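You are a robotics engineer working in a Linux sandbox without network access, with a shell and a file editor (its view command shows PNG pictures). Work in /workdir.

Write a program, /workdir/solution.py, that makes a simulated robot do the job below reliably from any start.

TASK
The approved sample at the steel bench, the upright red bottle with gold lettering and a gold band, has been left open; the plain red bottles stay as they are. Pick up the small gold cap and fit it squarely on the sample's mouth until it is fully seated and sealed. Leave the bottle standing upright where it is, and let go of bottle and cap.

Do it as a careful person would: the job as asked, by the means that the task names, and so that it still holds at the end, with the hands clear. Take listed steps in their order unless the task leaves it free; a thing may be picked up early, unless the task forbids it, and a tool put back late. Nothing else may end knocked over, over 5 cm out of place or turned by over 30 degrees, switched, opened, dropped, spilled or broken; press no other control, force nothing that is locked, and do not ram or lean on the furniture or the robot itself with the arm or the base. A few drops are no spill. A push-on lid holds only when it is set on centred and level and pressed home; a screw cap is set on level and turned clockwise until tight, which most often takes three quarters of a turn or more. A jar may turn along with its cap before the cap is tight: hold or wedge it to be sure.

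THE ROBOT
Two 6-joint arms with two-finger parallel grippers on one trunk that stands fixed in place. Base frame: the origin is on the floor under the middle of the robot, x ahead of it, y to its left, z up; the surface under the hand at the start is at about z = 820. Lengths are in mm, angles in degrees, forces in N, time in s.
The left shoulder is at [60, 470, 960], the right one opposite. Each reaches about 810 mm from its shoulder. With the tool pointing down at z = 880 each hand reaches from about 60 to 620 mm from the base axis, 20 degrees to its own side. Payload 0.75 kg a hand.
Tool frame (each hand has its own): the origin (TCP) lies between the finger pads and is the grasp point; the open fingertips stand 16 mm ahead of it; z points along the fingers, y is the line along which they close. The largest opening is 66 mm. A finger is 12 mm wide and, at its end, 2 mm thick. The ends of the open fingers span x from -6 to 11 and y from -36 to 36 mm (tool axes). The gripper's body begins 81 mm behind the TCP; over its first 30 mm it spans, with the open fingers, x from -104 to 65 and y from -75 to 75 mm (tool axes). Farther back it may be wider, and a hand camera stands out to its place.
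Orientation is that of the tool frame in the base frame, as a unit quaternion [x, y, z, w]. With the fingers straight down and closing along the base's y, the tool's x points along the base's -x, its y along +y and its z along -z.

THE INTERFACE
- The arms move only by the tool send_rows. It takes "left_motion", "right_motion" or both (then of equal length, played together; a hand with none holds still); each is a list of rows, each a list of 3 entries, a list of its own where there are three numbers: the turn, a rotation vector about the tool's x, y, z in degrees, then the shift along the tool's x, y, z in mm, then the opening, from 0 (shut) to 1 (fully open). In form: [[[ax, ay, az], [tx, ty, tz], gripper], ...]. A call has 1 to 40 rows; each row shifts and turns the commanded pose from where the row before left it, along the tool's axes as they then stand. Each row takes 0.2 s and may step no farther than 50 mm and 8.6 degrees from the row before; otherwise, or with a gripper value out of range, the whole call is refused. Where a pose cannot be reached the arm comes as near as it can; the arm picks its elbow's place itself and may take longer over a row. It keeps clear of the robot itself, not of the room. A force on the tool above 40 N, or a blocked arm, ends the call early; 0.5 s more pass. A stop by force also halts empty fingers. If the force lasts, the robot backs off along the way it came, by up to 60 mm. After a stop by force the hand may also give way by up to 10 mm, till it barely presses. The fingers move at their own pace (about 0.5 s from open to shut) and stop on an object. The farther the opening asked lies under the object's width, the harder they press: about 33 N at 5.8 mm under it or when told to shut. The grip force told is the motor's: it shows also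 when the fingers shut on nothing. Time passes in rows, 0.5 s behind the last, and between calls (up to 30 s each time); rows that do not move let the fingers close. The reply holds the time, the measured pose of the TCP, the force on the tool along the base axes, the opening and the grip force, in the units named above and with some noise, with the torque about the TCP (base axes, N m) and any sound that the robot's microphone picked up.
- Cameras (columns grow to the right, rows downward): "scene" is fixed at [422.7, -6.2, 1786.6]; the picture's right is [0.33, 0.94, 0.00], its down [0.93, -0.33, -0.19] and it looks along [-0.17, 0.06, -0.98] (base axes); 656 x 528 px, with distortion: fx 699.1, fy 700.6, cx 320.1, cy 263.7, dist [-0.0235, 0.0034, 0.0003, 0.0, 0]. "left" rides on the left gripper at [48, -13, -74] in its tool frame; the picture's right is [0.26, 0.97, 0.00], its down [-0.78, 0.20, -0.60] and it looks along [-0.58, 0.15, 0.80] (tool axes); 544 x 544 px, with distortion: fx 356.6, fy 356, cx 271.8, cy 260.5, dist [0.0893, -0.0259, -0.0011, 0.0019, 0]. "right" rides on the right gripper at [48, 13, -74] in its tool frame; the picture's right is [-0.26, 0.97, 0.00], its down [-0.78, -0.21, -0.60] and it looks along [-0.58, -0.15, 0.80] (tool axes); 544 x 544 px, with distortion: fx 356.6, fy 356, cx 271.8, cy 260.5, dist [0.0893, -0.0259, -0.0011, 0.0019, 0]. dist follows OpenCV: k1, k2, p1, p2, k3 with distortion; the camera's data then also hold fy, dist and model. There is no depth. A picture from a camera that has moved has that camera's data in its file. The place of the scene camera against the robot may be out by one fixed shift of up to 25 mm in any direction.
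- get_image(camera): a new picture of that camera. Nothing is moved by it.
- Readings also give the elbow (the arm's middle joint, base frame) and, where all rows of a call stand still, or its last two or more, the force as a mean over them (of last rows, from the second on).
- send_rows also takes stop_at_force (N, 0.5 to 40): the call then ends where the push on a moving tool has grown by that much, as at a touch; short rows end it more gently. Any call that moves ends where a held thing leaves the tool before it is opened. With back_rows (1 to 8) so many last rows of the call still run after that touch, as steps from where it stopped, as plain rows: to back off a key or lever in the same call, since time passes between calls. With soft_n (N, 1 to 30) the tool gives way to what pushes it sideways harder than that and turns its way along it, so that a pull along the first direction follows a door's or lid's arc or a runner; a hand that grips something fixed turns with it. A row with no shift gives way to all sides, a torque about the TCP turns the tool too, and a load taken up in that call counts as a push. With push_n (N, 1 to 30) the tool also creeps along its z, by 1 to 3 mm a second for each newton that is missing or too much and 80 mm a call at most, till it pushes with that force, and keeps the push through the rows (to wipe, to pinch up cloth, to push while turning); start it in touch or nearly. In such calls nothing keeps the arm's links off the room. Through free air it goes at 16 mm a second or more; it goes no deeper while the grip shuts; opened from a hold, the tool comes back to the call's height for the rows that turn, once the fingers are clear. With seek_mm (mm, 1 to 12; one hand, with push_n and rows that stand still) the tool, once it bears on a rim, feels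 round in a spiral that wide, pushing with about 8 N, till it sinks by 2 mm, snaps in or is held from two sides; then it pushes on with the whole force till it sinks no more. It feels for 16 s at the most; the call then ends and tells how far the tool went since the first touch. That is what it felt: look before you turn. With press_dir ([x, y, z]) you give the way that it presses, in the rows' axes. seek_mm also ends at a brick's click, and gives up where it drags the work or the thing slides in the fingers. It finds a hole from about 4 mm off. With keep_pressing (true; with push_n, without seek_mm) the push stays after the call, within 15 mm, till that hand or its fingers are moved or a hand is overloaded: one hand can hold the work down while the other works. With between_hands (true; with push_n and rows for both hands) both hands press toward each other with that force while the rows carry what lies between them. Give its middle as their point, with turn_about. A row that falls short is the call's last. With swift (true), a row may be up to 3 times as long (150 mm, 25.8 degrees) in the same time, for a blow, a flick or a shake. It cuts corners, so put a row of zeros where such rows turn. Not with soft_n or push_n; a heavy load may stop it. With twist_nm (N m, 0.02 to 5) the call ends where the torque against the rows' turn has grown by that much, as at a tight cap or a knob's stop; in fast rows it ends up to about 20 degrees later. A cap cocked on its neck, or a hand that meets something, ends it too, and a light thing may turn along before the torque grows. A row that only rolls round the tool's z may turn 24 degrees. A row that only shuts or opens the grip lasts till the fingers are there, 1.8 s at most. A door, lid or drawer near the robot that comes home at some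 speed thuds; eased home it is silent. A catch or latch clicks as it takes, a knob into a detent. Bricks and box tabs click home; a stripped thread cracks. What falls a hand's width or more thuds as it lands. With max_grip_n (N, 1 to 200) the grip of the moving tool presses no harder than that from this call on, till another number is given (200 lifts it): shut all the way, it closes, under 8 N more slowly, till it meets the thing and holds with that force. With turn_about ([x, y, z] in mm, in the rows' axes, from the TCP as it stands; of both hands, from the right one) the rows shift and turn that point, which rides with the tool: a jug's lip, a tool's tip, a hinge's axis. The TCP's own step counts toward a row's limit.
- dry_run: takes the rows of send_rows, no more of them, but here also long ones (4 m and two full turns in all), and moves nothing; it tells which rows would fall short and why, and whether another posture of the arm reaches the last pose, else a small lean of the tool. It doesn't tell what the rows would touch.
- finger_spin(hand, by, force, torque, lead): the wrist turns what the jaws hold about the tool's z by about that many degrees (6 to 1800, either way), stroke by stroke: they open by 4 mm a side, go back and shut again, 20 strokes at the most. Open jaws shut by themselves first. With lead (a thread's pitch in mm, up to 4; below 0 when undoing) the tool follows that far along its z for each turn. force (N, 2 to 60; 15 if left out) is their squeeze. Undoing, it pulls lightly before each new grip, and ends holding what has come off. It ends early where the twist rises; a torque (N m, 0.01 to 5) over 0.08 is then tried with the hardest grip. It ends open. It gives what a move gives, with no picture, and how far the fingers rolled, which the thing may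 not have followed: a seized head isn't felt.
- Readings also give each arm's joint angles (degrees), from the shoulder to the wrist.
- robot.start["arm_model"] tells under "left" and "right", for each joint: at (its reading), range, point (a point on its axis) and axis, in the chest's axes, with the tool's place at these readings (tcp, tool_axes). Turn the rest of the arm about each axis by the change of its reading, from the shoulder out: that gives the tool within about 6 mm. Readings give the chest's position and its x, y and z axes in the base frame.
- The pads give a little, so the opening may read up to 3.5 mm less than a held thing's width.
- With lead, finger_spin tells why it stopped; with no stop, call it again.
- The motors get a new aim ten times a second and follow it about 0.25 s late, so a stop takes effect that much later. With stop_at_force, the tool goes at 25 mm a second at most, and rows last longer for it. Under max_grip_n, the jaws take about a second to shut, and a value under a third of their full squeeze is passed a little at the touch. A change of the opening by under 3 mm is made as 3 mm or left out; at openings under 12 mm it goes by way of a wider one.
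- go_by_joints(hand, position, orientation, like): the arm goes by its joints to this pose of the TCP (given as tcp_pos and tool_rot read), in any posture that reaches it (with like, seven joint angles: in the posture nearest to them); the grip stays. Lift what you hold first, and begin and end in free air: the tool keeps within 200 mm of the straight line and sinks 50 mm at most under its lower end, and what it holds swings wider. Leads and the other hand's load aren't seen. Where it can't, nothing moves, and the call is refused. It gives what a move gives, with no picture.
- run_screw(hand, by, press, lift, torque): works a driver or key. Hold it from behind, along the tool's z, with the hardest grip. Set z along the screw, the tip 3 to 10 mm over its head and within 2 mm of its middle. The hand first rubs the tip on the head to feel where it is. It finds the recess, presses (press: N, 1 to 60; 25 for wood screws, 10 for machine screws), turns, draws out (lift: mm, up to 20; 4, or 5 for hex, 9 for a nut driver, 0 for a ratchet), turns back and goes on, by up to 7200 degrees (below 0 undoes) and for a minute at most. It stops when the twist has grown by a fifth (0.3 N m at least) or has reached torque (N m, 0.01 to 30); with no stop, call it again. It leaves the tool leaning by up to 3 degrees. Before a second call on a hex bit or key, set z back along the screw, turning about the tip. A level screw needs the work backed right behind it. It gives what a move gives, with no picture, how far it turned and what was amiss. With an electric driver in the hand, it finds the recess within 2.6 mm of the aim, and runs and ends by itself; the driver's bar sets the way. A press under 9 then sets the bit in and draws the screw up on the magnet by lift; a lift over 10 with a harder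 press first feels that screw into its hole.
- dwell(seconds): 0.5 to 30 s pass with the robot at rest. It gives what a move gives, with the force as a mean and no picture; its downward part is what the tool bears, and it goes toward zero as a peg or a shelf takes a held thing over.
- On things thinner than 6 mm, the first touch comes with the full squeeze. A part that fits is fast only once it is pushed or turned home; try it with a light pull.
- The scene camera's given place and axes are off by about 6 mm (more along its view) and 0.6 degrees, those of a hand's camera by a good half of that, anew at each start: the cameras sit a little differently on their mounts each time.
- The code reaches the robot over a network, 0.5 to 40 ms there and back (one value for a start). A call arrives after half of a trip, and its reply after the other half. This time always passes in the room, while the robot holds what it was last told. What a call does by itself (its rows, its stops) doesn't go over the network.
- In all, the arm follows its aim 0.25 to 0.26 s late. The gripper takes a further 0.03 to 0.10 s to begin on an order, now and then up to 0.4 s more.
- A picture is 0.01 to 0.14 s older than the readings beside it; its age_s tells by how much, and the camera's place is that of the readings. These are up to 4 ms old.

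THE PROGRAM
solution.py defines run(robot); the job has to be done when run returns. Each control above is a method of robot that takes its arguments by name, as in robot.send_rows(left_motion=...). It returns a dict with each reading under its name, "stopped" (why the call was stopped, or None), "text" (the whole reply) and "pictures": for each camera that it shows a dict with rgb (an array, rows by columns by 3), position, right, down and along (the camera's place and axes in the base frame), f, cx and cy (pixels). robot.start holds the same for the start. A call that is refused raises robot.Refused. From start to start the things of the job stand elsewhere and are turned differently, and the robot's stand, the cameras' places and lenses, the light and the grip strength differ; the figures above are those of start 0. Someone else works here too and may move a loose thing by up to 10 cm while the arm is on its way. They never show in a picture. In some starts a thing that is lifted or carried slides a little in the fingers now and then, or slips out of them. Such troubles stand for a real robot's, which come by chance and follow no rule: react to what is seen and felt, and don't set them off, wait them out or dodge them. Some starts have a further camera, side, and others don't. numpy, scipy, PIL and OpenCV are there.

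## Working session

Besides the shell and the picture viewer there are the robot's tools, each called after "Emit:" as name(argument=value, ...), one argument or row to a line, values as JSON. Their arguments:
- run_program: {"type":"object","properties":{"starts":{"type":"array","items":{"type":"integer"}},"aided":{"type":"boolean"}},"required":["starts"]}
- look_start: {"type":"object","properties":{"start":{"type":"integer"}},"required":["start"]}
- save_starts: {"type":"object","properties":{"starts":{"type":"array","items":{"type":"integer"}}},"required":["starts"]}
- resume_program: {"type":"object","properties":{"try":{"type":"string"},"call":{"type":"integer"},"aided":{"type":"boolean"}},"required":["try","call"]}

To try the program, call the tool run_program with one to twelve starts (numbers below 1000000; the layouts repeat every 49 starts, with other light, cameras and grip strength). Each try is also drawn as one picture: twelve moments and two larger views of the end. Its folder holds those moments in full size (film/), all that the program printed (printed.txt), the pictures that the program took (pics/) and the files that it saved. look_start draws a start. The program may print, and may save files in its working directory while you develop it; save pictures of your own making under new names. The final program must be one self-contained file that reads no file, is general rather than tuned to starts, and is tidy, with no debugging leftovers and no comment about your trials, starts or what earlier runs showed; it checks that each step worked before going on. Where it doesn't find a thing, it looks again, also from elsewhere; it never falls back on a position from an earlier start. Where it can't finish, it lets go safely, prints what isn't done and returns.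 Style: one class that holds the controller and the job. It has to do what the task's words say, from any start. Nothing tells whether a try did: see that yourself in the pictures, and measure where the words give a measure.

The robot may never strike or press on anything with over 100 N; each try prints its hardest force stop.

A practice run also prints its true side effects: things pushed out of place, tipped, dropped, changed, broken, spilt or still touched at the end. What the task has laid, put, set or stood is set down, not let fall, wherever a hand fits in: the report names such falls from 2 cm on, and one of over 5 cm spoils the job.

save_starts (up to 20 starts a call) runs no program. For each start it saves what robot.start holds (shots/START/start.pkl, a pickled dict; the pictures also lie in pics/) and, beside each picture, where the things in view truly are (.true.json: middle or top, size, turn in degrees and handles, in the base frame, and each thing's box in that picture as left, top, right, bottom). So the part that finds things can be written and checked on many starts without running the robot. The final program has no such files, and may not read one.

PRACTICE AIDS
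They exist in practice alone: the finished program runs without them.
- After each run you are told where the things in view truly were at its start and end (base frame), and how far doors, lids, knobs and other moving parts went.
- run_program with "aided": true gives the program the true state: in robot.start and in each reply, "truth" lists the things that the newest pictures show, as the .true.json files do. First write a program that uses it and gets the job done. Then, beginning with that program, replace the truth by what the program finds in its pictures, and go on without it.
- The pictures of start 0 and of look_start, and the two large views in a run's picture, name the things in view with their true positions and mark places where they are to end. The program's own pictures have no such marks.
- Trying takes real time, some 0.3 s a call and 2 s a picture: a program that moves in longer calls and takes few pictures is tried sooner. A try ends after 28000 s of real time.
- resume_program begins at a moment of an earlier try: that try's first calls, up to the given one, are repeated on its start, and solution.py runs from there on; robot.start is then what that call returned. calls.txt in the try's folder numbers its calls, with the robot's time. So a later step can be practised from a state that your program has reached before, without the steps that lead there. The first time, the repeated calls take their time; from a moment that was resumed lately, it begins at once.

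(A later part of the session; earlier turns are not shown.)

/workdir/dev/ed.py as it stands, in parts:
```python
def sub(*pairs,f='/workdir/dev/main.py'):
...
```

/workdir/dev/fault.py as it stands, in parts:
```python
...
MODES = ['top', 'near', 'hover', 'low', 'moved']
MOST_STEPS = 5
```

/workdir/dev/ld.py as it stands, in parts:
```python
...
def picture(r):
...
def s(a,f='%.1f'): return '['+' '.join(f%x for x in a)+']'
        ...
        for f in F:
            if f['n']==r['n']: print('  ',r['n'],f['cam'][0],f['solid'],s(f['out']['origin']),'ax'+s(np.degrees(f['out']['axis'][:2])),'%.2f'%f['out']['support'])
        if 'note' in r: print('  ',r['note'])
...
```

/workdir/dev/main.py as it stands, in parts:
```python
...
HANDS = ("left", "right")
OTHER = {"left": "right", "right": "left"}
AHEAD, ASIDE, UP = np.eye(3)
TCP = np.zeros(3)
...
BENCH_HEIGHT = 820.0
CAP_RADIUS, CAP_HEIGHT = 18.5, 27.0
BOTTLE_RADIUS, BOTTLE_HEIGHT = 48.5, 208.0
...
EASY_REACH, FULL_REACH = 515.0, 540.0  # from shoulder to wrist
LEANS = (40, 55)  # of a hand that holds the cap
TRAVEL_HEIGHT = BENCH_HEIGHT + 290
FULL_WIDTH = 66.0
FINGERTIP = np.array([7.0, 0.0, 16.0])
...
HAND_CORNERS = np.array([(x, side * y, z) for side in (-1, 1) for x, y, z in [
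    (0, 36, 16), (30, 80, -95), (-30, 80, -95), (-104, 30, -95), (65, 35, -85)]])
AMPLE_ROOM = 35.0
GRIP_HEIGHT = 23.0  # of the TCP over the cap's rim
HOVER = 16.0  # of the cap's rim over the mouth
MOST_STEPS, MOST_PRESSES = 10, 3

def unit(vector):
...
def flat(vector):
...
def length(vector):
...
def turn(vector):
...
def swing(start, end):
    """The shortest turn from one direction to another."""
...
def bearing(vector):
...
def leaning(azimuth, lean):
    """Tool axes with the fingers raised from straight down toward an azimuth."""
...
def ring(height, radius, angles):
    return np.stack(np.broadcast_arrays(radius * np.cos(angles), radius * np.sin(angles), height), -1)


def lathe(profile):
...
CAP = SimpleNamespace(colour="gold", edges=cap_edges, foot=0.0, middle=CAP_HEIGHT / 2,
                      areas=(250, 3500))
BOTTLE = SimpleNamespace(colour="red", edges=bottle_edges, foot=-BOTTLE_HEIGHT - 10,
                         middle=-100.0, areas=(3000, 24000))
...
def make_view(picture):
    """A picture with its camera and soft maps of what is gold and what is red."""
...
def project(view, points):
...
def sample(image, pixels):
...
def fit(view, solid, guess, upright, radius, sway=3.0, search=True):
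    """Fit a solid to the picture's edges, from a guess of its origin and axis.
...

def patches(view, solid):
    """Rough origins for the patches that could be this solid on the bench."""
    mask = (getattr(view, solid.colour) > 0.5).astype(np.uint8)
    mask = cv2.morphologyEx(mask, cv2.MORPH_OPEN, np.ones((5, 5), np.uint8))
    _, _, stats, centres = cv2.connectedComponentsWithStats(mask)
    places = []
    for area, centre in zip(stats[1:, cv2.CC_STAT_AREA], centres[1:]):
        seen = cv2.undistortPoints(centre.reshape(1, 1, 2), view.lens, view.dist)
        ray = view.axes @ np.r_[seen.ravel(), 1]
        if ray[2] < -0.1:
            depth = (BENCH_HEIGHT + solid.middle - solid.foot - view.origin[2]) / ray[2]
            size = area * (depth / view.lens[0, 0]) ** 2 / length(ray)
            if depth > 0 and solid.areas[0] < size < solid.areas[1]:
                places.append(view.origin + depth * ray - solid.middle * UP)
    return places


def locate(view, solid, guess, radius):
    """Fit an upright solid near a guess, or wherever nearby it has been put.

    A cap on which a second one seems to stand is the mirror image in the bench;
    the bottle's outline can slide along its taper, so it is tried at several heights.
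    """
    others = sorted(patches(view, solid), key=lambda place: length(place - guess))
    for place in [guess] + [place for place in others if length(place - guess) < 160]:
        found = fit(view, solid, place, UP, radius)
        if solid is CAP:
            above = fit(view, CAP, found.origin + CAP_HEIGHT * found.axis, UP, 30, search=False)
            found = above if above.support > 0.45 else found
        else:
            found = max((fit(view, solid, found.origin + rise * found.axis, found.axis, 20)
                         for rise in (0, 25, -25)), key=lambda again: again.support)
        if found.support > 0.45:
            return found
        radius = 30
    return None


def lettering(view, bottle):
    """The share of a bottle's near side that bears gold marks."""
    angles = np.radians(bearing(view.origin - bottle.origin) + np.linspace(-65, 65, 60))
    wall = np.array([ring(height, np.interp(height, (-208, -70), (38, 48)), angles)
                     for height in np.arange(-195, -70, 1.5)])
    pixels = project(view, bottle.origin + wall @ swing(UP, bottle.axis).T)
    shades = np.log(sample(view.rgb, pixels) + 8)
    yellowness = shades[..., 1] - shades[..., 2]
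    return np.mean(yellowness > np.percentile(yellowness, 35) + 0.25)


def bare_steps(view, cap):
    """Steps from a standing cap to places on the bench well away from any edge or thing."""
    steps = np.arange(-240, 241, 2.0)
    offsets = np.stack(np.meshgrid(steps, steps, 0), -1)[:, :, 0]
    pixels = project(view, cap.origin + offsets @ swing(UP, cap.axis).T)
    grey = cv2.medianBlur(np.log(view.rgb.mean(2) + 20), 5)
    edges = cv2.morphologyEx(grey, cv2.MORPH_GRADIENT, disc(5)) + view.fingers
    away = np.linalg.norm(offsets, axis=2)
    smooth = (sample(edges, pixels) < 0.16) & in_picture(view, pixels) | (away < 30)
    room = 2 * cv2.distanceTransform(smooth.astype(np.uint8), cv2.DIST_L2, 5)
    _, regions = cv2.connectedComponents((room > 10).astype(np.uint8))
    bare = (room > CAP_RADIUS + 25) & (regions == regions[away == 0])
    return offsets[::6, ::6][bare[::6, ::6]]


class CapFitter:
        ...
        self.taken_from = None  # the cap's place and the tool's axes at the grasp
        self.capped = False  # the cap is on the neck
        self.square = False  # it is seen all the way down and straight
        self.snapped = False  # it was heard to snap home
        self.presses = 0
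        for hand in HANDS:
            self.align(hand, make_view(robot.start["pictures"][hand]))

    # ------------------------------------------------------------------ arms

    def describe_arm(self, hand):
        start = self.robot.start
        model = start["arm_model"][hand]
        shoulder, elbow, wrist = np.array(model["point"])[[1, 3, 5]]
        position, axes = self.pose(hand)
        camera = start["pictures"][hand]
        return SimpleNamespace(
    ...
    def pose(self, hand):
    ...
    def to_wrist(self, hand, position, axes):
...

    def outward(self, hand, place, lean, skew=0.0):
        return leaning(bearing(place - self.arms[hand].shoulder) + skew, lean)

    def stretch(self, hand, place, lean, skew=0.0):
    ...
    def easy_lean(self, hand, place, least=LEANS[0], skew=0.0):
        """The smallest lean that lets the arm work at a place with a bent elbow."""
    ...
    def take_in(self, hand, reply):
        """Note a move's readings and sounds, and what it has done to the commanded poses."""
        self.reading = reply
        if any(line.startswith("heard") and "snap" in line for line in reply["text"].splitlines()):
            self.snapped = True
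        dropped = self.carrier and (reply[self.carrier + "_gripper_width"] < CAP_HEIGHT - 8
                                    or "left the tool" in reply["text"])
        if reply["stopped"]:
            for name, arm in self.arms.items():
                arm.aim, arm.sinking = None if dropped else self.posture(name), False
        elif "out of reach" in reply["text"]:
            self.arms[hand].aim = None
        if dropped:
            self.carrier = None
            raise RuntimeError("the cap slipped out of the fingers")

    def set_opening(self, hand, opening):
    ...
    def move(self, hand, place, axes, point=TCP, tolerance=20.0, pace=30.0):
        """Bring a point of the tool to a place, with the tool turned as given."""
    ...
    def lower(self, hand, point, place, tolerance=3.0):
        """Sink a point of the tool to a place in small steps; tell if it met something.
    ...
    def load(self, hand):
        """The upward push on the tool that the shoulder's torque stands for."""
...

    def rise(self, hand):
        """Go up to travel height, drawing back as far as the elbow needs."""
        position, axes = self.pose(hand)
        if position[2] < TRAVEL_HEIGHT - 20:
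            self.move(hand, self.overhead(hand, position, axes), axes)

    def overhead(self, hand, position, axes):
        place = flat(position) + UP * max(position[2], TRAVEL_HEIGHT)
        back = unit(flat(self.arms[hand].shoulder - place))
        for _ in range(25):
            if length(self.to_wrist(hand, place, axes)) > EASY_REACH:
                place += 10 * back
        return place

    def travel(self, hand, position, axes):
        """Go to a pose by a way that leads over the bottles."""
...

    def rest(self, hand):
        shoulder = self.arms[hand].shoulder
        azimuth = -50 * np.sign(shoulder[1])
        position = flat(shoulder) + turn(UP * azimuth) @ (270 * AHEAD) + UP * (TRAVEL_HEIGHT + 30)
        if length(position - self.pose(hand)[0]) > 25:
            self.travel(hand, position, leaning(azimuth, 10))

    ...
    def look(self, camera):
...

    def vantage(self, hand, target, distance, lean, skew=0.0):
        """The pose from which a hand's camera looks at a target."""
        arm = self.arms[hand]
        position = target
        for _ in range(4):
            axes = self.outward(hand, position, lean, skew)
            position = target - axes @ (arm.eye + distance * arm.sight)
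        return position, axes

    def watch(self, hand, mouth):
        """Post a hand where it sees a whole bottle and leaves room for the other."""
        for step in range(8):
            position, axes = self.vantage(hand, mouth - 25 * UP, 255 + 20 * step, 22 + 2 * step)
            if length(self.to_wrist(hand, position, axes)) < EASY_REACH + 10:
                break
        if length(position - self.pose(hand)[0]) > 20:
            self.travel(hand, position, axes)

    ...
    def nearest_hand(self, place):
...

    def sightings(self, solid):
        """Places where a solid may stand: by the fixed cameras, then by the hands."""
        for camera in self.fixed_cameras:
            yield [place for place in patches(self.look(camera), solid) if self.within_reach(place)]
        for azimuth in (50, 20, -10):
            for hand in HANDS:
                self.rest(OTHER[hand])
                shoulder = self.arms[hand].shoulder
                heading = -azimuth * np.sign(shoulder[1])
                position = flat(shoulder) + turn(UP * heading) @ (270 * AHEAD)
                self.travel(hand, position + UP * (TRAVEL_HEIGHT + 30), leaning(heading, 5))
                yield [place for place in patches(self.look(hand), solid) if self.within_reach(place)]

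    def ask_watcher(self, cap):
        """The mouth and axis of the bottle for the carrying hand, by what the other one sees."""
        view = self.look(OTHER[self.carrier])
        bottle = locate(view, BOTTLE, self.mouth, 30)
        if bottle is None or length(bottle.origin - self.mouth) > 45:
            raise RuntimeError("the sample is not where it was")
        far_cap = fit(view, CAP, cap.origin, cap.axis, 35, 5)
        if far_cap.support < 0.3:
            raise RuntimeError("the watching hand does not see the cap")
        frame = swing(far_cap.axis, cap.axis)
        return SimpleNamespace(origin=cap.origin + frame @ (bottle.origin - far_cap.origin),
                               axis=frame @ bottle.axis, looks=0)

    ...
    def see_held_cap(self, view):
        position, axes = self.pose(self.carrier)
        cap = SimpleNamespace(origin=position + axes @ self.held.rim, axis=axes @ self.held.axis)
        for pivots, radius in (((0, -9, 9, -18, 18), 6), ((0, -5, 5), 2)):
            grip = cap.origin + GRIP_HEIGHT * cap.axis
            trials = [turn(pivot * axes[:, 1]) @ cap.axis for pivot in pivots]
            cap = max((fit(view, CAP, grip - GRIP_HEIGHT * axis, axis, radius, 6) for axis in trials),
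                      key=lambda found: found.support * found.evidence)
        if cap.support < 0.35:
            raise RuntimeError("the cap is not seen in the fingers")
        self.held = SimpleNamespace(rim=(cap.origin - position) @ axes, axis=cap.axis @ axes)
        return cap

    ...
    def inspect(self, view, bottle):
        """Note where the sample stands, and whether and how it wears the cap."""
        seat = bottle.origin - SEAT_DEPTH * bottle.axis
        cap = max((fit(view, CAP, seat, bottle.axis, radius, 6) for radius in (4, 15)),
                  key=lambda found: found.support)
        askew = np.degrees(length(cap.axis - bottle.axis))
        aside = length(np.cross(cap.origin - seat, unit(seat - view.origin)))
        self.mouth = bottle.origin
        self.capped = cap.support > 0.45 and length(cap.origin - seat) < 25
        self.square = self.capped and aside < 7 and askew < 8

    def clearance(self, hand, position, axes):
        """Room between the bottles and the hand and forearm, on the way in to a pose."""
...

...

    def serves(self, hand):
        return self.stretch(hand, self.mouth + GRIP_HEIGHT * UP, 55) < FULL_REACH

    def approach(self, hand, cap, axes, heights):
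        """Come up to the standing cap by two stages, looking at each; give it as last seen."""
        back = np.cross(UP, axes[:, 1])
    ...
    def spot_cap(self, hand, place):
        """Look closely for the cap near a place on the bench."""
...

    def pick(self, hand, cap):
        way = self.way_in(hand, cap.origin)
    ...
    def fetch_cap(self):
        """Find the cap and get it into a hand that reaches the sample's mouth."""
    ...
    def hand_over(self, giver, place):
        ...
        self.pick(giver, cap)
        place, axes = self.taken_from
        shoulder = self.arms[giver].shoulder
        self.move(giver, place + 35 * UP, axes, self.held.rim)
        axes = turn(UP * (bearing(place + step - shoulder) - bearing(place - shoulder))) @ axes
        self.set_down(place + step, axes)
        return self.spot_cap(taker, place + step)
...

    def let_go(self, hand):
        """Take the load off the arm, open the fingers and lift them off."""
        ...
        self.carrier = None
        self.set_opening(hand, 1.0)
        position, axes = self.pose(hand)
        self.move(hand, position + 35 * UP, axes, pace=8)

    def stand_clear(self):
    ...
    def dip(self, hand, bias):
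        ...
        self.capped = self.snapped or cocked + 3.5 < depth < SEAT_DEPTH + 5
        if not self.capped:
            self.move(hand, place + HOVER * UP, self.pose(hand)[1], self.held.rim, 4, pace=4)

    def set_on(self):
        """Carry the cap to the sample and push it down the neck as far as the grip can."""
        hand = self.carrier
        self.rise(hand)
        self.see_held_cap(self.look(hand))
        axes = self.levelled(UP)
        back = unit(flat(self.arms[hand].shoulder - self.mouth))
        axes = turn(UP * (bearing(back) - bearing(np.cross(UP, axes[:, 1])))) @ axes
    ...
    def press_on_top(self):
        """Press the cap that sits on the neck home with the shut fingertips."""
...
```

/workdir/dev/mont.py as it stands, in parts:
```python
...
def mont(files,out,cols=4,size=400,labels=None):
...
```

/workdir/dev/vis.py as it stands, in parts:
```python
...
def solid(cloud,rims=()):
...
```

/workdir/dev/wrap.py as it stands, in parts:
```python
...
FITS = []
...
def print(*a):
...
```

```bash
cd /workdir/dev && cat ed.py && cat > e.py <<'E'
from ed import *
sub(
('''LEANS = (40, 55)  # of a hand that holds the cap
''','''LEANS = (40, 55)  # of a hand that holds the cap
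TIPPING_LEANS = (55, -15)  # of a hand before and after it tips the cap
'''),
('MOST_STEPS, MOST_PRESSES = 10, 3','''SEARCH_RADIUS = 400.0  # for the cap, round the sample
MOST_STEPS, MOST_PRESSES = 14, 3'''),
('''    return np.stack(np.broadcast_arrays(radius * np.cos(angles), radius * np.sin(angles), height), -1)
''','''    x, y = radius * np.cos(angles), radius * np.sin(angles)
    return np.stack(np.broadcast_arrays(x, y, height), -1)
'''),
(('def patches(view','def lettering('),'''def patches(view, solid):
    """Rough origins for the patches that could be this solid on the bench.

    Gold that is mingled with red is lettering, or the collar of a button.
    """
    mask = (getattr(view, solid.colour) > 0.5).astype(np.uint8)
    mask = cv2.morphologyEx(mask, cv2.MORPH_OPEN, np.ones((5, 5), np.uint8))
    _, _, stats, centres = cv2.connectedComponentsWithStats(mask)
    places = []
    for (left, top, width, height, area), centre in zip(stats[1:], centres[1:]):
        seen = cv2.undistortPoints(centre.reshape(1, 1, 2), view.lens, view.dist)
        ray = view.axes @ np.r_[seen.ravel(), 1]
        mingled = solid is CAP and view.red[top:top + height, left:left + width].mean() > 0.1
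        if ray[2] < -0.1 and not mingled:
            depth = (BENCH_HEIGHT + solid.middle - solid.foot - view.origin[2]) / ray[2]
            size = area * (depth / view.lens[0, 0]) ** 2 / length(ray)
            if depth > 0 and solid.areas[0] < size < solid.areas[1]:
                places.append(view.origin + depth * ray - solid.middle * UP)
    return places


def upside_down(view, cap):
    """Whether a standing cap shows its inside, which is of a deeper gold than rim and wall."""
    axes = swing(UP, cap.axis)
    near = np.radians(bearing((view.origin - cap.origin) @ axes) + np.linspace(-50, 50, 20))
    depths = []
    for points in (lathe([(CAP_HEIGHT, 4), (CAP_HEIGHT, 9)]), lathe([(CAP_HEIGHT, CAP_RADIUS - 2)]),
                   ring(CAP.middle, CAP_RADIUS, near)):
        shades = np.log(sample(view.rgb, project(view, cap.origin + points @ axes.T)) + 8)
        depths.append(np.median(shades[:, 0] - shades[:, 2]))
    return depths[0] > max(depths[1:]) + 0.4


def fit_cap(view, place, radius):
    """Fit a cap that stands or lies near a place.

    The result's origin is the point on which the cap rests. It also tells whether
    the cap has fallen over, and the heading of one that lies on its side. A cap on
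    which a second one seems to stand is the mirror image in the bench.
    """
    cap = fit(view, CAP, place, UP, radius)
    above = fit(view, CAP, cap.origin + CAP_HEIGHT * cap.axis, UP, 30, search=False)
    cap = above if above.support > 0.45 else cap
    lying = max((fit(view, CAP, place + CAP_RADIUS * UP - CAP.middle * axis, axis, radius, 10)
                 for axis in ring(0, 1, np.radians(range(0, 180, 30)))),
                key=lambda found: found.support)
    if lying.support > max(0.7, cap.support + 0.1):
        return SimpleNamespace(origin=lying.origin + CAP.middle * lying.axis - CAP_RADIUS * UP,
                               axis=UP, support=lying.support, fallen=True,
                               heading=bearing(lying.axis))
    return SimpleNamespace(**vars(cap), fallen=upside_down(view, cap), heading=None)


def fit_bottle(view, place, radius):
    """Fit an upright bottle at several heights, since its outline can slide along its taper."""
    rough = fit(view, BOTTLE, place, UP, radius)
    return max((fit(view, BOTTLE, rough.origin + rise * rough.axis, rough.axis, 20)
                for rise in (0, 25, -25)), key=lambda found: found.support)


def locate(view, solid, guess, radius):
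    """Fit a solid near a guess, or wherever nearby it has been put."""
    others = sorted(patches(view, solid), key=lambda place: length(place - guess))
    for place in [guess] + [place for place in others if length(place - guess) < 160]:
        found = (fit_cap if solid is CAP else fit_bottle)(view, place, radius)
        if found.support > 0.45:
            return found
        radius = 30
    return None


'''),
('"""Steps from a standing cap to places','"""Steps from the cap to places'),
('''    def outward(self, hand, place, lean, skew=0.0):
        return leaning(bearing(place - self.arms[hand].shoulder) + skew, lean)
''','''    def spoke(self, hand, place):
        """The level line from a shoulder out to a place."""
        return flat(place - self.arms[hand].shoulder)

    def outward(self, hand, place, lean, skew=0.0):
        return leaning(bearing(self.spoke(hand, place)) + skew, lean)
'''),
('''        back = unit(flat(self.arms[hand].shoulder - place))
        for _ in range(25):
            if length(self.to_wrist(hand, place, axes)) > EASY_REACH:
                place += 10 * back
''','''        for _ in range(25):
            if length(self.to_wrist(hand, place, axes)) > EASY_REACH:
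                place -= 10 * unit(self.spoke(hand, place))
'''),
('back = unit(flat(self.arms[hand].shoulder - self.mouth))','back = -unit(self.spoke(hand, self.mouth))'),
(('    def vantage(','    def watch('),'''    def vantage(self, hand, target, distance, lean, skew=0.0):
        """The pose from which a hand's camera looks at a target, more steeply near the shoulder."""
        arm = self.arms[hand]
        position = target
        for _ in range(8):
            axes = self.outward(hand, position, lean, skew)
            position = target - axes @ (arm.eye + distance * arm.sight)
            lean -= max(190 - length(self.spoke(hand, position)), 0) / 5
        return position, axes

'''),
(('    def sightings(','    def ask_watcher('),'''    def sightings(self, solid):
        """Places where a solid may stand: by the fixed cameras, then by the hands."""
        for camera in self.fixed_cameras:
            yield list(filter(self.within_reach, patches(self.look(camera), solid)))
        for azimuth, hand in product((50, 20, -10), HANDS):
            self.rest(OTHER[hand])
            self.rest(hand, azimuth)
            for camera in [hand] + self.fixed_cameras * (azimuth < 0):
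                yield list(filter(self.within_reach, patches(self.look(camera), solid)))

'''),
(('    def rest(','    # -------------------------------------------------------'),'''    def rest(self, hand, inward=50):
        """Park a hand high and near its shoulder, turned inward by so many degrees."""
        shoulder = self.arms[hand].shoulder
        azimuth = -inward * np.sign(shoulder[1])
        position = flat(shoulder) + turn(UP * azimuth) @ (270 * AHEAD) + UP * (TRAVEL_HEIGHT + 30)
        if length(position - self.pose(hand)[0]) > 25:
            self.travel(hand, position, leaning(azimuth, 10))

'''),
('''            cap = max((fit(view, CAP, grip - GRIP_HEIGHT * axis, axis, radius, 6) for axis in trials),
                      key=lambda found: found.support * found.evidence)
''','''            cap = max((fit(view, CAP, grip - GRIP_HEIGHT * axis, axis, radius, 6)
                       for axis in trials), key=lambda found: found.support * found.evidence)
'''),
('''        self.capped = cap.support > 0.45 and length(cap.origin - seat) < 25
        self.square = self.capped and aside < 7 and askew < 8
''','''        seen = cap.support > 0.45 and length(cap.origin - seat) < 25
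        self.capped = seen or self.snapped
        self.square = seen and aside < 7 and askew < 8
'''),
(('    def clearance(','    def serves('),'''    def room(self, hand, grip, lean, skew=0.0):
        """The room that the bottles and the arm's reach leave a hand on its way in to a grip."""
        axes = self.outward(hand, grip, lean, skew)
        wrist = self.to_wrist(hand, grip, axes)
        forearm = self.arms[hand].shoulder + wrist - np.outer((0, 60, 120), unit(wrist))
        parts = np.vstack([grip + HAND_CORNERS @ axes.T, forearm])
        parts = parts + np.outer(range(0, 130, 30), np.cross(UP, axes[:, 1]))[:, None]
        girths = BOTTLE_RADIUS + np.r_[np.zeros(len(HAND_CORNERS)), [40] * 3]
        return min(AMPLE_ROOM + EASY_REACH - length(wrist), length(self.spoke(hand, grip)) - 265,
                   *((np.linalg.norm(flat(parts - bottle), axis=2) - girths).min()
                     for bottle in [self.mouth, *self.plain_bottles]))

    def way_in(self, hand, place):
        """Skew and axes with which a hand best takes the cap at a place, and how awkwardly."""
        grip, least, ways = place + GRIP_HEIGHT * UP, LEANS[0], []
        if self.serves(hand):
            least = self.easy_lean(hand, self.mouth + GRIP_HEIGHT * UP)
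        for skew in sorted(range(-50, 51, 10), key=abs):
            lean = self.easy_lean(hand, grip, least, skew)
            room = self.room(hand, grip, lean, skew)
            ways.append(SimpleNamespace(
                skew=skew, axes=self.outward(hand, grip, lean, skew), room=room,
                cost=4 * max(AMPLE_ROOM - room, 0) + 2 * (lean - LEANS[0]) + abs(skew)))
            if room >= AMPLE_ROOM:
                break
        return min(ways, key=lambda way: way.cost)

'''),
('"""Come up to the standing cap by two','"""Come up to the cap by two'),
(('    def pick(','    def let_go('),'''    def find_cap(self):
        """Find the loose cap; give the hand that best takes it, and the cap as that one sees it."""
        tried = []
        for places in self.sightings(CAP):
            for place in sorted(places, key=lambda place: length(flat(place - self.mouth))):
                hand = min(HANDS, key=lambda hand: self.way_in(hand, place).cost
                           + (0 if self.serves(hand) else 45))
                if (self.way_in(hand, place).room < 0
                        or length(flat(place - self.mouth)) > SEARCH_RADIUS
                        or sum(length(place - other) < 30 for other in tried) > 1):
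                    continue
                cap = self.spot_cap(hand, place)
                if cap and self.way_in(hand, cap.origin).room > -10:
                    return hand, cap
                tried.append(place)
                self.rest(hand)
        raise RuntimeError("the gold cap is not found within reach")

    def pick(self, hand, cap, axes):
        """Take the cap and draw it out the way the hand came in."""
        cap = self.approach(hand, cap, axes, (35, 12))
        self.move(hand, cap.origin + GRIP_HEIGHT * UP, axes, tolerance=2.5, pace=5)
        self.set_opening(hand, 0.0)
        if not -8 < self.reading[hand + "_gripper_width"] - 2 * CAP_RADIUS < 2.5:
            raise RuntimeError("the fingers missed the cap")
        position, axes = self.pose(hand)
        self.carrier, self.taken_from = hand, (position, axes)
        self.held = SimpleNamespace(rim=(cap.origin - position) @ axes * (1, 0, 1), axis=UP @ axes)
        self.move(hand, position + 45 * np.cross(UP, axes[:, 1]) + 35 * UP, axes, pace=15)

    def shift(self, hand, place, grasp, cost):
        """Move the cap from a place to the spot of bare bench that costs least; give that spot.

        From the cap as it is seen, grasp gives the tool's axes for taking and for leaving it.
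        """
        def effort(step):
            return cost(place + step) + 0.6 * length(step)

        wish = min(lathe([(0, 10), (0, 50), (0, 90), (0, 130)])[::6], key=effort)
        self.rest(OTHER[hand])
        self.travel(hand, *self.vantage(hand, place + wish, 380, 5))
        view = self.look(hand)
        cap = locate(view, CAP, place, 30)
        steps = bare_steps(view, cap) if cap else []
        if not len(steps):
            raise RuntimeError("no bare bench is seen beside the cap")
        step = min(steps, key=effort)
        cap = self.spot_cap(hand, place)
        if cap is None or length(cap.origin - place) > 35:
            raise RuntimeError("the cap is not where it was")
        taking, leaving = grasp(cap)
        self.pick(hand, cap, taking)
        grip = self.taken_from[0]
        swung = bearing(self.spoke(hand, grip + step)) - bearing(self.spoke(hand, grip))
        self.set_down(grip + step, turn(UP * swung) @ leaving)
        return grip + step - GRIP_HEIGHT * UP

    def tumble(self, place):
        """Tip a fallen cap on to its next side, or turn one that lies crosswise lengthwise."""
        hand = self.nearest_hand(place)

        def grasp(cap):
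            skew = 0.0
            if cap.heading is not None:
                skew = (cap.heading - bearing(self.spoke(hand, place)) + 90) % 180 - 90
            if abs(skew) < 25:
                return (self.outward(hand, place, TIPPING_LEANS[0], skew),
                        self.outward(hand, place, TIPPING_LEANS[1]))
            axes = self.outward(hand, place, self.easy_lean(hand, place, least=0))
            return axes @ turn(-skew * UP), axes

        self.shift(hand, place, grasp, lambda spot: -4 * min(
            AMPLE_ROOM, *(self.room(hand, spot, lean) - 20 for lean in TIPPING_LEANS)))

    def fetch(self, hand, cap):
        """Get the cap into a hand that reaches the sample, if need be by way of the bench."""
        if not self.serves(hand):
            giver, hand = hand, OTHER[hand]
            place = self.shift(giver, cap.origin, lambda seen: [self.way_in(giver, seen.origin).axes] * 2,
                               lambda spot: self.way_in(hand, spot).cost)
            cap = self.spot_cap(hand, place)
            if cap is None or cap.fallen:
                raise RuntimeError("the cap does not stand where it was put")
        self.pick(hand, cap, self.way_in(hand, cap.origin).axes)

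    def set_down(self, grip, axes):
        hand = self.carrier
        self.move(hand, grip + 25 * UP, axes, tolerance=5, pace=15)
        if not self.lower(hand, TCP, grip - 30 * UP):
            raise RuntimeError("the bench is not felt under the cap")
        self.let_go(hand)

'''),
('''            place, axes = self.taken_from
            self.rest(OTHER[self.carrier])
            self.travel(self.carrier, place + 80 * UP, axes)
            self.set_down(place, axes)
''','''            grip, axes = self.taken_from
            self.rest(OTHER[self.carrier])
            self.travel(self.carrier, grip + 60 * UP, axes)
            self.set_down(grip, axes)
'''),
('''        if not self.capped:
            self.fetch_cap()
            self.set_on()
        elif self.snapped or self.presses == MOST_PRESSES:
            return True
        else:
            self.press_on_top()
        return False
''','''        if self.snapped or self.capped and self.presses == MOST_PRESSES:
            return True
        if self.capped:
            self.press_on_top()
            return False
        hand, cap = self.find_cap()
        if cap.fallen:
            self.tumble(cap.origin)
        else:
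            self.fetch(hand, cap)
            self.set_on()
        return False
'''),
)
E
python e.py && diff <(sed -n '/def rest/,/def align/p' main.py) /dev/null | head -40
```

```text
def sub(*pairs,f='/workdir/dev/main.py'):
    s=open(f).read()
    for a,b in pairs:
        if isinstance(a,tuple):
            assert s.count(a[0])==1,(s.count(a[0]),a[0]); i=s.index(a[0]); j=s.index(a[1],i+1); s=s[:i]+b+s[j:]
        else:
            assert s.count(a)==1,(s.count(a),a); s=s.replace(a,b)
    open(f,'w').write(s)
1,17d0
<     def rest(self, hand, inward=50):
<         """Park a hand high and near its shoulder, turned inward by so many degrees."""
<         shoulder = self.arms[hand].shoulder
<         azimuth = -inward * np.sign(shoulder[1])
<         position = flat(shoulder) + turn(UP * azimuth) @ (270 * AHEAD) + UP * (TRAVEL_HEIGHT + 30)
<         if length(position - self.pose(hand)[0]) > 25:
<             self.travel(hand, position, leaning(azimuth, 10))
< 
<     # ----------------------------------------------------------------- sight
< 
<     def look(self, camera):
<         view = make_view(self.robot.get_image(camera=camera)["pictures"][camera])
<         if camera in HANDS:
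<             self.align(camera, view)
<         return view
< 
<     def align(self, hand, view):
```

```bash
cd /workdir/dev && cat > e.py <<'E'
from ed import *
sub(
('''            self.snapped = True
''','''            self.capped = self.snapped = True
'''),
('''        self.set_opening(hand, 1.0)
        position, axes = self.pose(hand)
        self.move(hand, position + 35 * UP, axes, pace=8)
''','''        self.set_opening(hand, 1.0)
        self.lift(hand)
'''),
('''    def rise(self, hand):''','''    def lift(self, hand, back=0.0):
        """Go up slowly by more than the cap's height, and back by so much."""
        position, axes = self.pose(hand)
        self.move(hand, position + 35 * UP + back * np.cross(UP, axes[:, 1]), axes, pace=8)

    def rise(self, hand):'''),
('''        self.move(hand, position + 45 * np.cross(UP, axes[:, 1]) + 35 * UP, axes, pace=15)
''','''        self.lift(hand, back=45)
'''),
('''            grip, axes = self.taken_from
            self.rest(''','''            grip, axes = self.taken_from
            self.lift(self.carrier)
            self.rest('''),
('''            place = self.shift(giver, cap.origin, lambda seen: [self.way_in(giver, seen.origin).axes] * 2,
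                               lambda spot: self.way_in(hand, spot).cost)
''','''            axes = self.way_in(giver, cap.origin).axes
            place = self.shift(giver, cap.origin, lambda _: (axes, axes),
                               lambda spot: self.way_in(hand, spot).cost)
'''),
)
E
python e.py; cd ..; sed -i "s/^MODES = .*/MODES = ['top', 'low']/; s/^MOST_STEPS = 5/MOST_STEPS = 9/" dev/fault.py; cat >> dev/fault.py <<'E'
_fit_cap = fit_cap
def fit_cap(v, *a):
    c = _fit_cap(v, *a); FITS[:] = [f for f in FITS if not (f['n'] == v.n and f['by'] in ('fit_cap', '<genexpr>') and f['solid'] == 'gold')]
    FITS.append(dict(n=v.n, cam=v.cam, solid='gold', guess=a[0], radius=a[1], out=dict(vars(c)), by='locate')); return c
E
cat dev/main.py dev/wrap.py dev/fault.py > solution.py; python - <<'E'
import sys; sys.path.insert(0,'dev')
from show import *
import json
L,F=load('runs/022_start7')
for n in (30,33,35,42,45):
    v=view(L,n);print(n,[ (s(p,'%.0f'),s(M.project(v,p),'%.0f')) for p in M.patches(v,M.CAP)])
import importlib.util
sp=importlib.util.spec_from_file_location('old','dev/main_v19.py');O=importlib.util.module_from_spec(sp);sp.loader.exec_module(O)
k=0
for run in glob.glob('runs/01[6-9]*')+glob.glob('runs/021*'):
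    L,F=load(run)
    for r in L[:8]:
        if r['tag']=='pic' and 'scene' in r['pics']:
            v=M.make_view(picture(r));T=np.array(r['cap']['centre'])
            a,b=[min([np.linalg.norm(p-T) for p in X.patches(v,X.CAP)]+[999]) for X in (O,M)];k+=1
            if b>60 or a!=b: print(run,r['n'],a,b)
print(k)
E
sed -i "s/,'%.2f'%f\['out'\]\['support'\])/,'%.2f'%f['out']['support'],f['out'].get('fallen') or '',f['out'].get('heading') or '')/" dev/ld.py
```

```text
30 []
33 [('[757 -350 820]', '[191 418]')]
35 [('[488 -331 820]', '[104 187]'), ('[898 1304 820]', '[527 503]')]
42 []
45 [('[483 -332 820]', '[289 194]'), ('[710 -278 820]', '[304 313]')]
runs/017_start81 3 999 999
runs/017_start81 6 999 999
97
```

Emit:
run_program(
  starts=[1,2,22,17],
  aided=true,
)

```text
start 1: the program ran to its end; ended at 349 s after 236 calls; force stops 0; side effects: none; picture: runs/023_start1/film.png
truly, at the start (base frame, mm): approved sample bottle middle [440.0, -41.0, 942.0], turned -90.0 degrees; bench scale tare button middle [344.0, -96.0, 839.0], slid to -0.0 (shut 0.0, open 2.0); bench scale middle [430.0, -41.0, 829.0], turned -90.0 degrees; gold bottle cap middle [500.0, 159.0, 833.0], turned -90.0 degrees
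truly, at the end (base frame, mm): approved sample bottle middle [440.0, -41.0, 942.0], turned -90.0 degrees; gold bottle cap middle [440.0, -41.0, 1037.0], turned 145.0 degrees; bench scale tare button middle [344.0, -96.0, 839.0], slid to -0.0 (shut 0.0, open 2.0); bench scale middle [430.0, -41.0, 829.0], turned -90.0 degrees
truly, parts that move: bench scale tare button slides from 0 (shut) to 2 (open) mm: -0 at the start, -0 to -0 on the way, -0 at the end; conveyor main switch turns from 0 (shut) to 90 (open) degrees: 90 at the start, 90 to 90 on the way, 90 at the end; speed dial turns from 0 (shut) to 180 (open) degrees: 90 at the start, 90 to 90 on the way, 90 at the end; green start key slides from 0 (shut) to 6 (open) mm: -0 at the start, -0 to -0 on the way, -0 at the end
MODE low
ADV cap ([500.0, 159.0, 833.0], 0)
Setback: the cap slipped out of the fingers
ADV cap ([515.0, 200.0, 833.0], 180)
ADV cap ([406.0, 249.0, 833.0], 180)
ADV cap ([365.0, 327.0, 833.0], 180)
ADV cap ([338.0, 258.0, 839.0], 90)
ADV cap ([363.0, 321.0, 833.0], 0)
ADV cap ([440.0, -41.0, 1037.0], 0)
Done: the cap is seated on the sample.
END t 349.1 calls 236 snapped True dips O presses 0 TRUE rel [  0.    0.  -22.5] tilt 0 0 maxtilt 0 stops 0

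start 2: the program ran to its end; ended at 424 s after 293 calls; force stops 0; side effects: none; picture: runs/023_start2/film.png
truly, at the start (base frame, mm): approved sample bottle middle [390.0, -78.0, 942.0], turned -90.0 degrees; bench scale tare button middle [294.0, -133.0, 839.0], slid to -0.0 (shut 0.0, open 2.0); bench scale middle [380.0, -78.0, 829.0], turned -90.0 degrees; gold bottle cap middle [450.0, 122.0, 833.0], turned -90.0 degrees
truly, at the end (base frame, mm): approved sample bottle middle [390.0, -77.0, 942.0], turned -90.0 degrees; gold bottle cap middle [390.0, -77.0, 1037.0], turned 85.0 degrees; bench scale tare button middle [294.0, -133.0, 839.0], slid to -0.0 (shut 0.0, open 2.0); bench scale middle [380.0, -78.0, 829.0], turned -90.0 degrees; plain red bottle middle [575.0, 342.0, 924.0], turned -10.0 degrees; gold band decal middle [533.0, -305.0, 820.0], its own corners [[517.0, -231.0, 820.0], [523.0, -381.0, 820.0], [549.0, -380.0, 820.0], [543.0, -230.0, 820.0]], 100% lying open
truly, parts that move: bench scale tare button slides from 0 (shut) to 2 (open) mm: -0 at the start, -0 to -0 on the way, -0 at the end; conveyor main switch turns from 0 (shut) to 90 (open) degrees: 90 at the start, 90 to 90 on the way, 90 at the end; speed dial turns from 0 (shut) to 180 (open) degrees: 90 at the start, 90 to 90 on the way, 90 at the end; green start key slides from 0 (shut) to 6 (open) mm: -0 at the start, -0 to -0 on the way, -0 at the end; red stop key slides from 0 (shut) to 6 (open) mm: -0 at the start, -0 to -0 on the way, -0 at the end
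MODE top
ADV cap ([450.0, 122.0, 833.0], 0)
Setback: the cap slipped out of the fingers
ADV cap ([347.0, 116.0, 833.0], 180)
ADV cap ([320.0, 200.0, 833.0], 180)
ADV cap ([291.0, 119.0, 839.0], 90)
Setback: the fingers missed the cap
ADV cap ([290.0, 111.0, 838.0], 90)
ADV cap ([354.0, 160.0, 839.0], 90)
ADV cap ([299.0, 210.0, 833.0], 0)
ADV cap ([390.0, -77.0, 1037.0], 0)
Done: the cap is seated on the sample.
END t 424.1 calls 294 snapped True dips xO presses 0 TRUE rel [  0.    0.  -22.5] tilt 0 0 maxtilt 1 stops 0

start 22: the program ran to its end; ended at 123 s after 88 calls; force stops 0; side effects: none; picture: runs/023_start22/film.png
truly, at the start (base frame, mm): approved sample bottle middle [390.0, -21.0, 942.0], turned -90.0 degrees; bench scale tare button middle [294.0, -76.0, 839.0], slid to -0.0 (shut 0.0, open 2.0); bench scale middle [380.0, -21.0, 829.0], turned -90.0 degrees; gold bottle cap middle [450.0, 179.0, 833.0], turned -90.0 degrees; plain red bottle middle [575.0, 399.0, 924.0], turned -10.0 degrees; green rubber squeegee middle [560.0, 289.0, 822.0], turned -102.0 degrees
truly, at the end (base frame, mm): approved sample bottle middle [390.0, -21.0, 942.0], turned -90.0 degrees; gold bottle cap middle [390.0, -21.0, 1037.0], turned -108.0 degrees; bench scale tare button middle [294.0, -76.0, 839.0], slid to -0.0 (shut 0.0, open 2.0); bench scale middle [380.0, -21.0, 829.0], turned -90.0 degrees; plain red bottle middle [575.0, 399.0, 924.0], turned -10.0 degrees; gold band decal middle [533.0, -255.0, 820.0], its own corners [[517.0, -181.0, 820.0], [523.0, -331.0, 820.0], [549.0, -330.0, 820.0], [543.0, -180.0, 820.0]], 100% lying open
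truly, parts that move: bench scale tare button slides from 0 (shut) to 2 (open) mm: -0 at the start, -0 to -0 on the way, -0 at the end; conveyor main switch turns from 0 (shut) to 90 (open) degrees: 90 at the start, 90 to 90 on the way, 90 at the end; speed dial turns from 0 (shut) to 180 (open) degrees: 90 at the start, 90 to 90 on the way, 90 at the end
MODE top
ADV cap ([450.0, 179.0, 833.0], 0)
Setback: the cap slipped out of the fingers
ADV cap ([417.0, 208.0, 833.0], 0)
ADV cap ([390.0, -21.0, 1037.0], 0)
Done: the cap is seated on the sample.
END t 123.2 calls 89 snapped True dips O presses 0 TRUE rel [  0.    0.  -22.5] tilt 0 0 maxtilt 0 stops 0

start 17: the program ran to its end; ended at 461 s after 298 calls; force stops 0; side effects: sample bottle/cap tipped; picture: runs/023_start17/film.png
truly, at the start (base frame, mm): approved sample bottle middle [440.0, -70.0, 942.0], turned -90.0 degrees; bench scale tare button middle [344.0, -125.0, 839.0], slid to -0.0 (shut 0.0, open 2.0); bench scale middle [430.0, -70.0, 829.0], turned -90.0 degrees; gold bottle cap middle [500.0, 130.0, 833.0], turned -90.0 degrees
truly, at the end (base frame, mm): approved sample bottle middle [440.0, -70.0, 942.0], turned -90.0 degrees; bench scale tare button middle [344.0, -125.0, 839.0], slid to -0.0 (shut 0.0, open 2.0); bench scale middle [430.0, -70.0, 829.0], turned -90.0 degrees
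truly, parts that move: bench scale tare button slides from 0 (shut) to 2 (open) mm: -0 at the start, -0 to -0 on the way, -0 at the end; conveyor main switch turns from 0 (shut) to 90 (open) degrees: 90 at the start, 90 to 90 on the way, 90 at the end; speed dial turns from 0 (shut) to 180 (open) degrees: 90 at the start, 90 to 90 on the way, 90 at the end; water spray trigger turns from 0 (shut) to 20 (open) degrees: -0 at the start, -0 to -0 on the way, -0 at the end
MODE low
ADV cap ([500.0, 130.0, 833.0], 0)
Setback: the cap slipped out of the fingers
ADV cap ([331.0, 59.0, 976.0], 1)
Setback: the gold cap is not found within reach
ADV cap ([331.0, 59.0, 976.0], 1)
Setback: the gold cap is not found within reach
ADV cap ([331.0, 59.0, 976.0], 1)
Setback: the gold cap is not found within reach
ADV cap ([331.0, 59.0, 976.0], 1)
Setback: the gold cap is not found within reach
ADV cap ([331.0, 59.0, 976.0], 1)
Setback: the gold cap is not found within reach
ADV cap ([331.0, 59.0, 976.0], 1)
Setback: the gold cap is not found within reach
ADV cap ([331.0, 59.0, 976.0], 1)
Setback: the gold cap is not found within reach
ADV cap ([331.0, 59.0, 976.0], 1)
Setback: the gold cap is not found within reach
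Not done: the cap is not on the sample.
END t 460.9 calls 299 snapped False dips [] presses 0 TRUE rel [-109.   129.   -83.5] tilt 1 0 maxtilt 0 stops 0
```

```bash
cd /workdir && python dev/ld.py runs/023_start1 30 190 | grep -v " red \| r gold\|capped\| r move\|<travel\|<rise\|<approach" | cut -c1-150 | sed 's/lag\[[^]]*\]//; s/F\[[^]]*\]//' | head -120
```

```text
   32 l gold [517.0 203.6 820.5] ax[-0.6 0.9] 0.90 True 
   36 l gold [529.4 202.3 810.3] ax[3.4 -0.1] 0.91 True 
   40 l gold [516.5 203.6 821.6] ax[-0.5 1.0] 0.88 True 
41 l Jsend_by_joints<move [468.2 231.9 878.5]  L7 w66  T[75.0 241.0 -226.5] 180 0
   42 l gold [516.0 201.3 820.8] ax[-0.6 2.2] 0.77 True 
   44 l gold [514.9 200.9 819.8] ax[1.2 1.4] 0.73 True 
45 l move<pick [515.4 200.7 842.0]  L3 w66  T[75.0 241.0 -226.5] 180 0
46 l set_opening<pick [515.7 200.2 842.1]  L4 w35  T[75.0 240.0 -225.5] 180 0
47 l move<lift [475.6 223.9 868.8]  L-9 w35  T[35.0 264.0 -199.5] 180 0
48 l Jsend_by_joints<move [431.1 236.4 866.9]  L-3 w35  T[-17.0 283.0 -194.5] 145 0
49 l lower<set_down [431.6 236.1 865.2]  L5 w35  T[-16.0 283.0 -196.5] 146 0
50 l lower<set_down [431.8 236.0 862.6]  L5 w35  T[-16.0 283.0 -199.5] 146 0
51 l lower<set_down [431.8 236.0 859.3]  L5 w35  T[-16.0 283.0 -202.5] 146 0
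52 l lower<set_down [431.1 236.4 856.3]  L5 w35  T[-17.0 283.0 -205.5] 146 0
53 l lower<set_down [431.1 236.6 852.8]  L2 w35  T[-17.0 283.0 -209.5] 145 0
54 l lower<set_down [432.1 235.7 850.0]  L5 w35  T[-16.0 283.0 -212.5] 146 0
55 l lower<set_down [431.6 236.2 847.7]  L5 w35  T[-17.0 283.0 -214.5] 146 0
56 l lower<set_down [431.7 236.0 844.4]  L5 w35  T[-16.0 283.0 -217.5] 146 0
57 l lower<set_down [431.9 236.0 844.3]  L14 w35  T[-16.0 283.0 -218.5] 146 0
58 l lower<set_down [432.1 235.9 844.2]  L19 w35  T[-16.0 283.0 -218.5] 146 0
59 l lower<set_down [431.7 236.2 842.8]  L18 w35  T[-17.0 283.0 -218.5] 150 0
60 l let_go<set_down [431.6 236.3 843.0]  L2 w35  T[-17.0 283.0 -218.5] 150 0
61 l set_opening<let_go [431.9 236.1 842.9]  L2 w66  T[-34.0 290.0 -226.5] 180 0
62 l move<lift [431.7 236.2 873.9]  L-9 w66  T[-34.0 290.0 -226.5] 180 0
   72 l gold [407.3 253.4 820.8] ax[2.6 1.0] 0.86 True 
   74 l gold [409.9 251.6 819.9] ax[0.3 0.7] 0.92 True 
   76 l gold [409.9 252.5 819.6] ax[0.2 0.8] 0.87 True 
77 l Jsend_by_joints<move [362.8 281.1 877.7]  L8 w66  T[-34.0 290.0 -226.5] 180 0
   78 l gold [408.9 250.5 820.4] ax[-0.5 2.1] 0.83 True 
   80 l gold [405.9 250.4 821.0] ax[-0.9 2.2] 0.74 True 
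81 l move<pick [406.4 250.1 844.2]  L5 w66  T[-34.0 290.0 -226.5] 180 0
82 l set_opening<pick [406.7 250.1 844.0]  L6 w35  T[-34.0 289.0 -225.5] 180 0
83 l move<lift [367.0 274.8 875.4]  L-10 w35  T[-74.0 314.0 -194.5] 180 0
84 l Jsend_by_joints<move [407.1 296.9 867.0]  L-2 w33  T[-43.0 343.0 -189.5] 125 0
85 l lower<set_down [407.3 296.9 865.8]  L6 w33  T[-42.0 343.0 -190.5] 125 0
86 l lower<set_down [407.1 296.9 862.2]  L6 w33  T[-43.0 343.0 -193.5] 125 0
87 l lower<set_down [406.9 297.0 858.8]  L5 w33  T[-43.0 343.0 -197.5] 125 0
88 l lower<set_down [406.3 298.3 855.9]  L5 w33  T[-43.0 345.0 -200.5] 124 0
89 l lower<set_down [406.3 298.4 852.7]  L3 w33  T[-43.0 345.0 -203.5] 124 0
90 l lower<set_down [407.1 298.0 850.1]  L6 w33  T[-43.0 344.0 -205.5] 124 0
91 l lower<set_down [407.0 298.1 847.5]  L6 w33  T[-43.0 344.0 -208.5] 124 0
92 l lower<set_down [406.4 298.2 844.9]  L5 w33  T[-43.0 345.0 -211.5] 124 0
93 l lower<set_down [406.6 298.4 841.8]  L5 w33  T[-43.0 344.0 -214.5] 124 0
94 l lower<set_down [407.3 298.0 839.3]  L7 w33  T[-43.0 344.0 -216.5] 124 0
95 l lower<set_down [407.1 297.3 838.5]  L12 w33  T[-43.0 344.0 -216.5] 124 0
96 l lower<set_down [408.7 296.8 837.4]  L14 w32  T[-42.0 343.0 -216.5] 121 0
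97 l lower<set_down [408.9 297.3 837.0]  L16 w32  T[-42.0 344.0 -216.5] 121 0
98 l let_go<set_down [408.9 297.3 837.0]  L2 w32  T[-42.0 344.0 -216.5] 121 0
99 l set_opening<let_go [408.8 297.3 837.0]  L-3 w66  T[-75.0 368.0 -226.5] 180 0
100 l move<lift [408.4 298.8 865.0]  L-7 w66  T[-75.0 368.0 -226.5] 180 0
   110 l gold [367.9 330.6 819.6] ax[-0.3 0.4] 0.84 True 
   112 l gold [371.5 328.5 813.3] ax[3.8 2.0] 0.88 True 
   114 l gold [367.7 330.4 820.3] ax[-0.3 0.5] 0.84 True 
115 l Jsend_by_joints<move [317.9 353.3 877.3]  L10 w66  T[-75.0 368.0 -226.5] 180 0
   116 l gold [366.2 328.0 819.7] ax[1.6 1.3] 0.79 True 
   118 l gold [364.3 328.8 820.8] ax[-1.3 2.0] 0.76 True 
119 l move<pick [363.6 328.6 842.6]  L7 w66  T[-75.0 368.0 -226.5] 180 0
120 l set_opening<pick [364.5 328.6 842.6]  L0 w35  T[-75.0 367.0 -225.5] 180 0
121 l move<lift [322.5 348.1 875.7]  L-11 w35  T[-117.0 387.0 -193.5] 180 0
122 l Jsend_by_joints<move [352.1 268.8 866.1]  L-2 w35  T[-92.0 313.0 -194.5] 83 0
123 l lower<set_down [352.0 269.2 863.9]  L6 w35  T[-92.0 314.0 -196.5] 83 0
124 l lower<set_down [352.4 268.6 860.9]  L6 w35  T[-92.0 313.0 -199.5] 83 0
125 l lower<set_down [352.9 268.3 858.0]  L5 w35  T[-92.0 313.0 -202.5] 84 0
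126 l lower<set_down [352.5 268.8 854.7]  L5 w35  T[-92.0 313.0 -205.5] 84 0
127 l lower<set_down [352.2 268.8 852.6]  L5 w35  T[-92.0 313.0 -208.5] 84 0
128 l lower<set_down [353.0 268.5 849.0]  L6 w35  T[-91.0 313.0 -211.5] 84 0
129 l lower<set_down [352.8 268.5 846.2]  L6 w35  T[-92.0 313.0 -214.5] 84 0
130 l lower<set_down [352.2 268.8 843.4]  L6 w35  T[-92.0 313.0 -217.5] 84 0
131 l lower<set_down [352.4 268.8 841.2]  L6 w35  T[-92.0 313.0 -219.5] 84 0
132 l lower<set_down [352.4 268.9 836.4]  L4 w33  T[-92.0 313.0 -219.5] 88 0
133 l lower<set_down [352.4 269.0 836.3]  L7 w33  T[-92.0 313.0 -219.5] 88 0
134 l lower<set_down [352.7 268.9 836.1]  L22 w33  T[-92.0 313.0 -219.5] 88 0
135 l lower<set_down [352.7 269.0 836.1]  L25 w33  T[-92.0 313.0 -219.5] 88 0
136 l let_go<set_down [352.5 269.0 836.2]  L5 w33  T[-92.0 313.0 -219.5] 88 0
137 l set_opening<let_go [351.0 267.0 836.8]  L2 w66  T[-102.0 299.0 -221.5] 90 0
138 l move<lift [350.7 268.7 865.9]  L-9 w66  T[-102.0 299.0 -220.5] 90 0
   148 l gold [339.8 261.5 820.4] ax[0.0 0.0] 0.91 True 144.9044785424164
   150 l gold [340.7 261.3 820.7] ax[0.0 0.0] 0.92 True 144.7561455983734
   152 l gold [340.3 261.2 820.1] ax[0.0 0.0] 0.90 True 145.1010971968161
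153 l Jsend_by_joints<move [296.5 292.6 875.2]  L9 w66  T[-102.0 299.0 -220.5] 90 0
   154 l gold [337.1 260.4 821.0] ax[0.0 0.0] 0.84 True 144.62379909171656
   156 l gold [339.8 259.4 818.6] ax[0.0 0.0] 0.79 True 146.0535395677338
157 l move<pick [340.4 259.6 840.5]  L6 w66  T[-102.0 299.0 -220.5] 90 0
158 l set_opening<pick [341.9 260.0 840.6]  L5 w36  T[-101.0 300.0 -221.5] 90 0
159 l move<lift [304.5 287.5 872.7]  L-9 w36  T[-138.0 328.0 -189.5] 90 0
160 l Jsend_by_joints<move [350.6 280.7 838.5]  L10 w35  T[-89.0 320.0 -217.5] 32 0
161 l Jsend_by_joints<move [365.1 319.0 863.0]  L-3 w35  T[-72.0 358.0 -194.5] 4 0
162 l lower<set_down [364.9 318.8 860.0]  L3 w35  T[-72.0 358.0 -197.5] 4 0
163 l lower<set_down [364.8 319.0 857.1]  L5 w35  T[-72.0 359.0 -200.5] 4 0
164 l lower<set_down [366.4 319.2 854.1]  L5 w35  T[-71.0 359.0 -203.5] 4 0
165 l lower<set_down [366.4 319.7 852.0]  L5 w35  T[-71.0 359.0 -205.5] 4 0
166 l lower<set_down [365.3 320.1 848.8]  L6 w35  T[-72.0 360.0 -209.5] 4 0
167 l lower<set_down [366.0 319.9 845.5]  L4 w35  T[-71.0 360.0 -212.5] 4 0
168 l lower<set_down [365.7 320.1 843.5]  L5 w35  T[-72.0 360.0 -214.5] 4 0
169 l lower<set_down [365.3 320.3 840.1]  L6 w35  T[-72.0 360.0 -217.5] 4 0
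170 l lower<set_down [365.9 320.3 836.6]  L4 w35  T[-71.0 360.0 -221.5] 4 0
171 l lower<set_down [366.0 320.3 836.5]  L9 w35  T[-71.0 360.0 -221.5] 4 0
172 l lower<set_down [366.1 320.3 836.4]  L16 w35  T[-71.0 360.0 -221.5] 4 0
173 l lower<set_down [366.3 320.4 836.2]  L27 w35  T[-71.0 360.0 -221.5] 4 0
174 l let_go<set_down [366.2 320.3 836.3]  L9 w35  T[-71.0 360.0 -221.5] 4 0
175 l set_opening<let_go [367.1 321.7 836.8]  L-0 w66  T[-77.0 362.0 -226.5] 0 0
176 l move<lift [365.0 320.1 867.2]  L-8 w66  T[-77.0 362.0 -226.5] 0 0
   186 l gold [363.9 325.0 821.5] ax[-0.4 0.5] 0.87  
187 l Jsend_by_joints<move [314.7 347.9 878.6]  L9 w66  T[-77.0 362.0 -226.5] 0 0
   188 l gold [364.2 322.5 820.2] ax[0.2 1.6] 0.83  
```

```bash
cd /workdir && python dev/ld.py runs/023_start17 | grep -n "drop\|heard\|stop" | cut -c1-200; python - <<'E'
import sys; sys.path.insert(0,'dev')
from show import *
L,F=load('runs/023_start17')
ns=[r['n'] for r in L if r['tag']=='pic' and 'scene' in r['pics']];print(ns)
mont([cv2.imread(L[n]['file']) for n in (ns[1],ns[3],ns[5])],'dev/m1.png',3,500,[ns[1],ns[3],ns[5]])
E
```

```text
58:54 r drop<rise [330.9 55.0 985.3] F[3 7 -5] L-6 w0 lag[-0.0 -2.8 -0.4 0.3 -0.4 -0.1] T[-109.0 129.0 -83.5] 1 0 heard: thud, thud, thud
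[3, 6, 60, 63, 80, 88, 90, 93, 110, 118, 120, 123, 139, 147, 154, 157, 169, 177, 184, 187, 208, 212, 214, 217, 229, 233, 235, 238, 259, 263, 265, 268, 284, 292]
```

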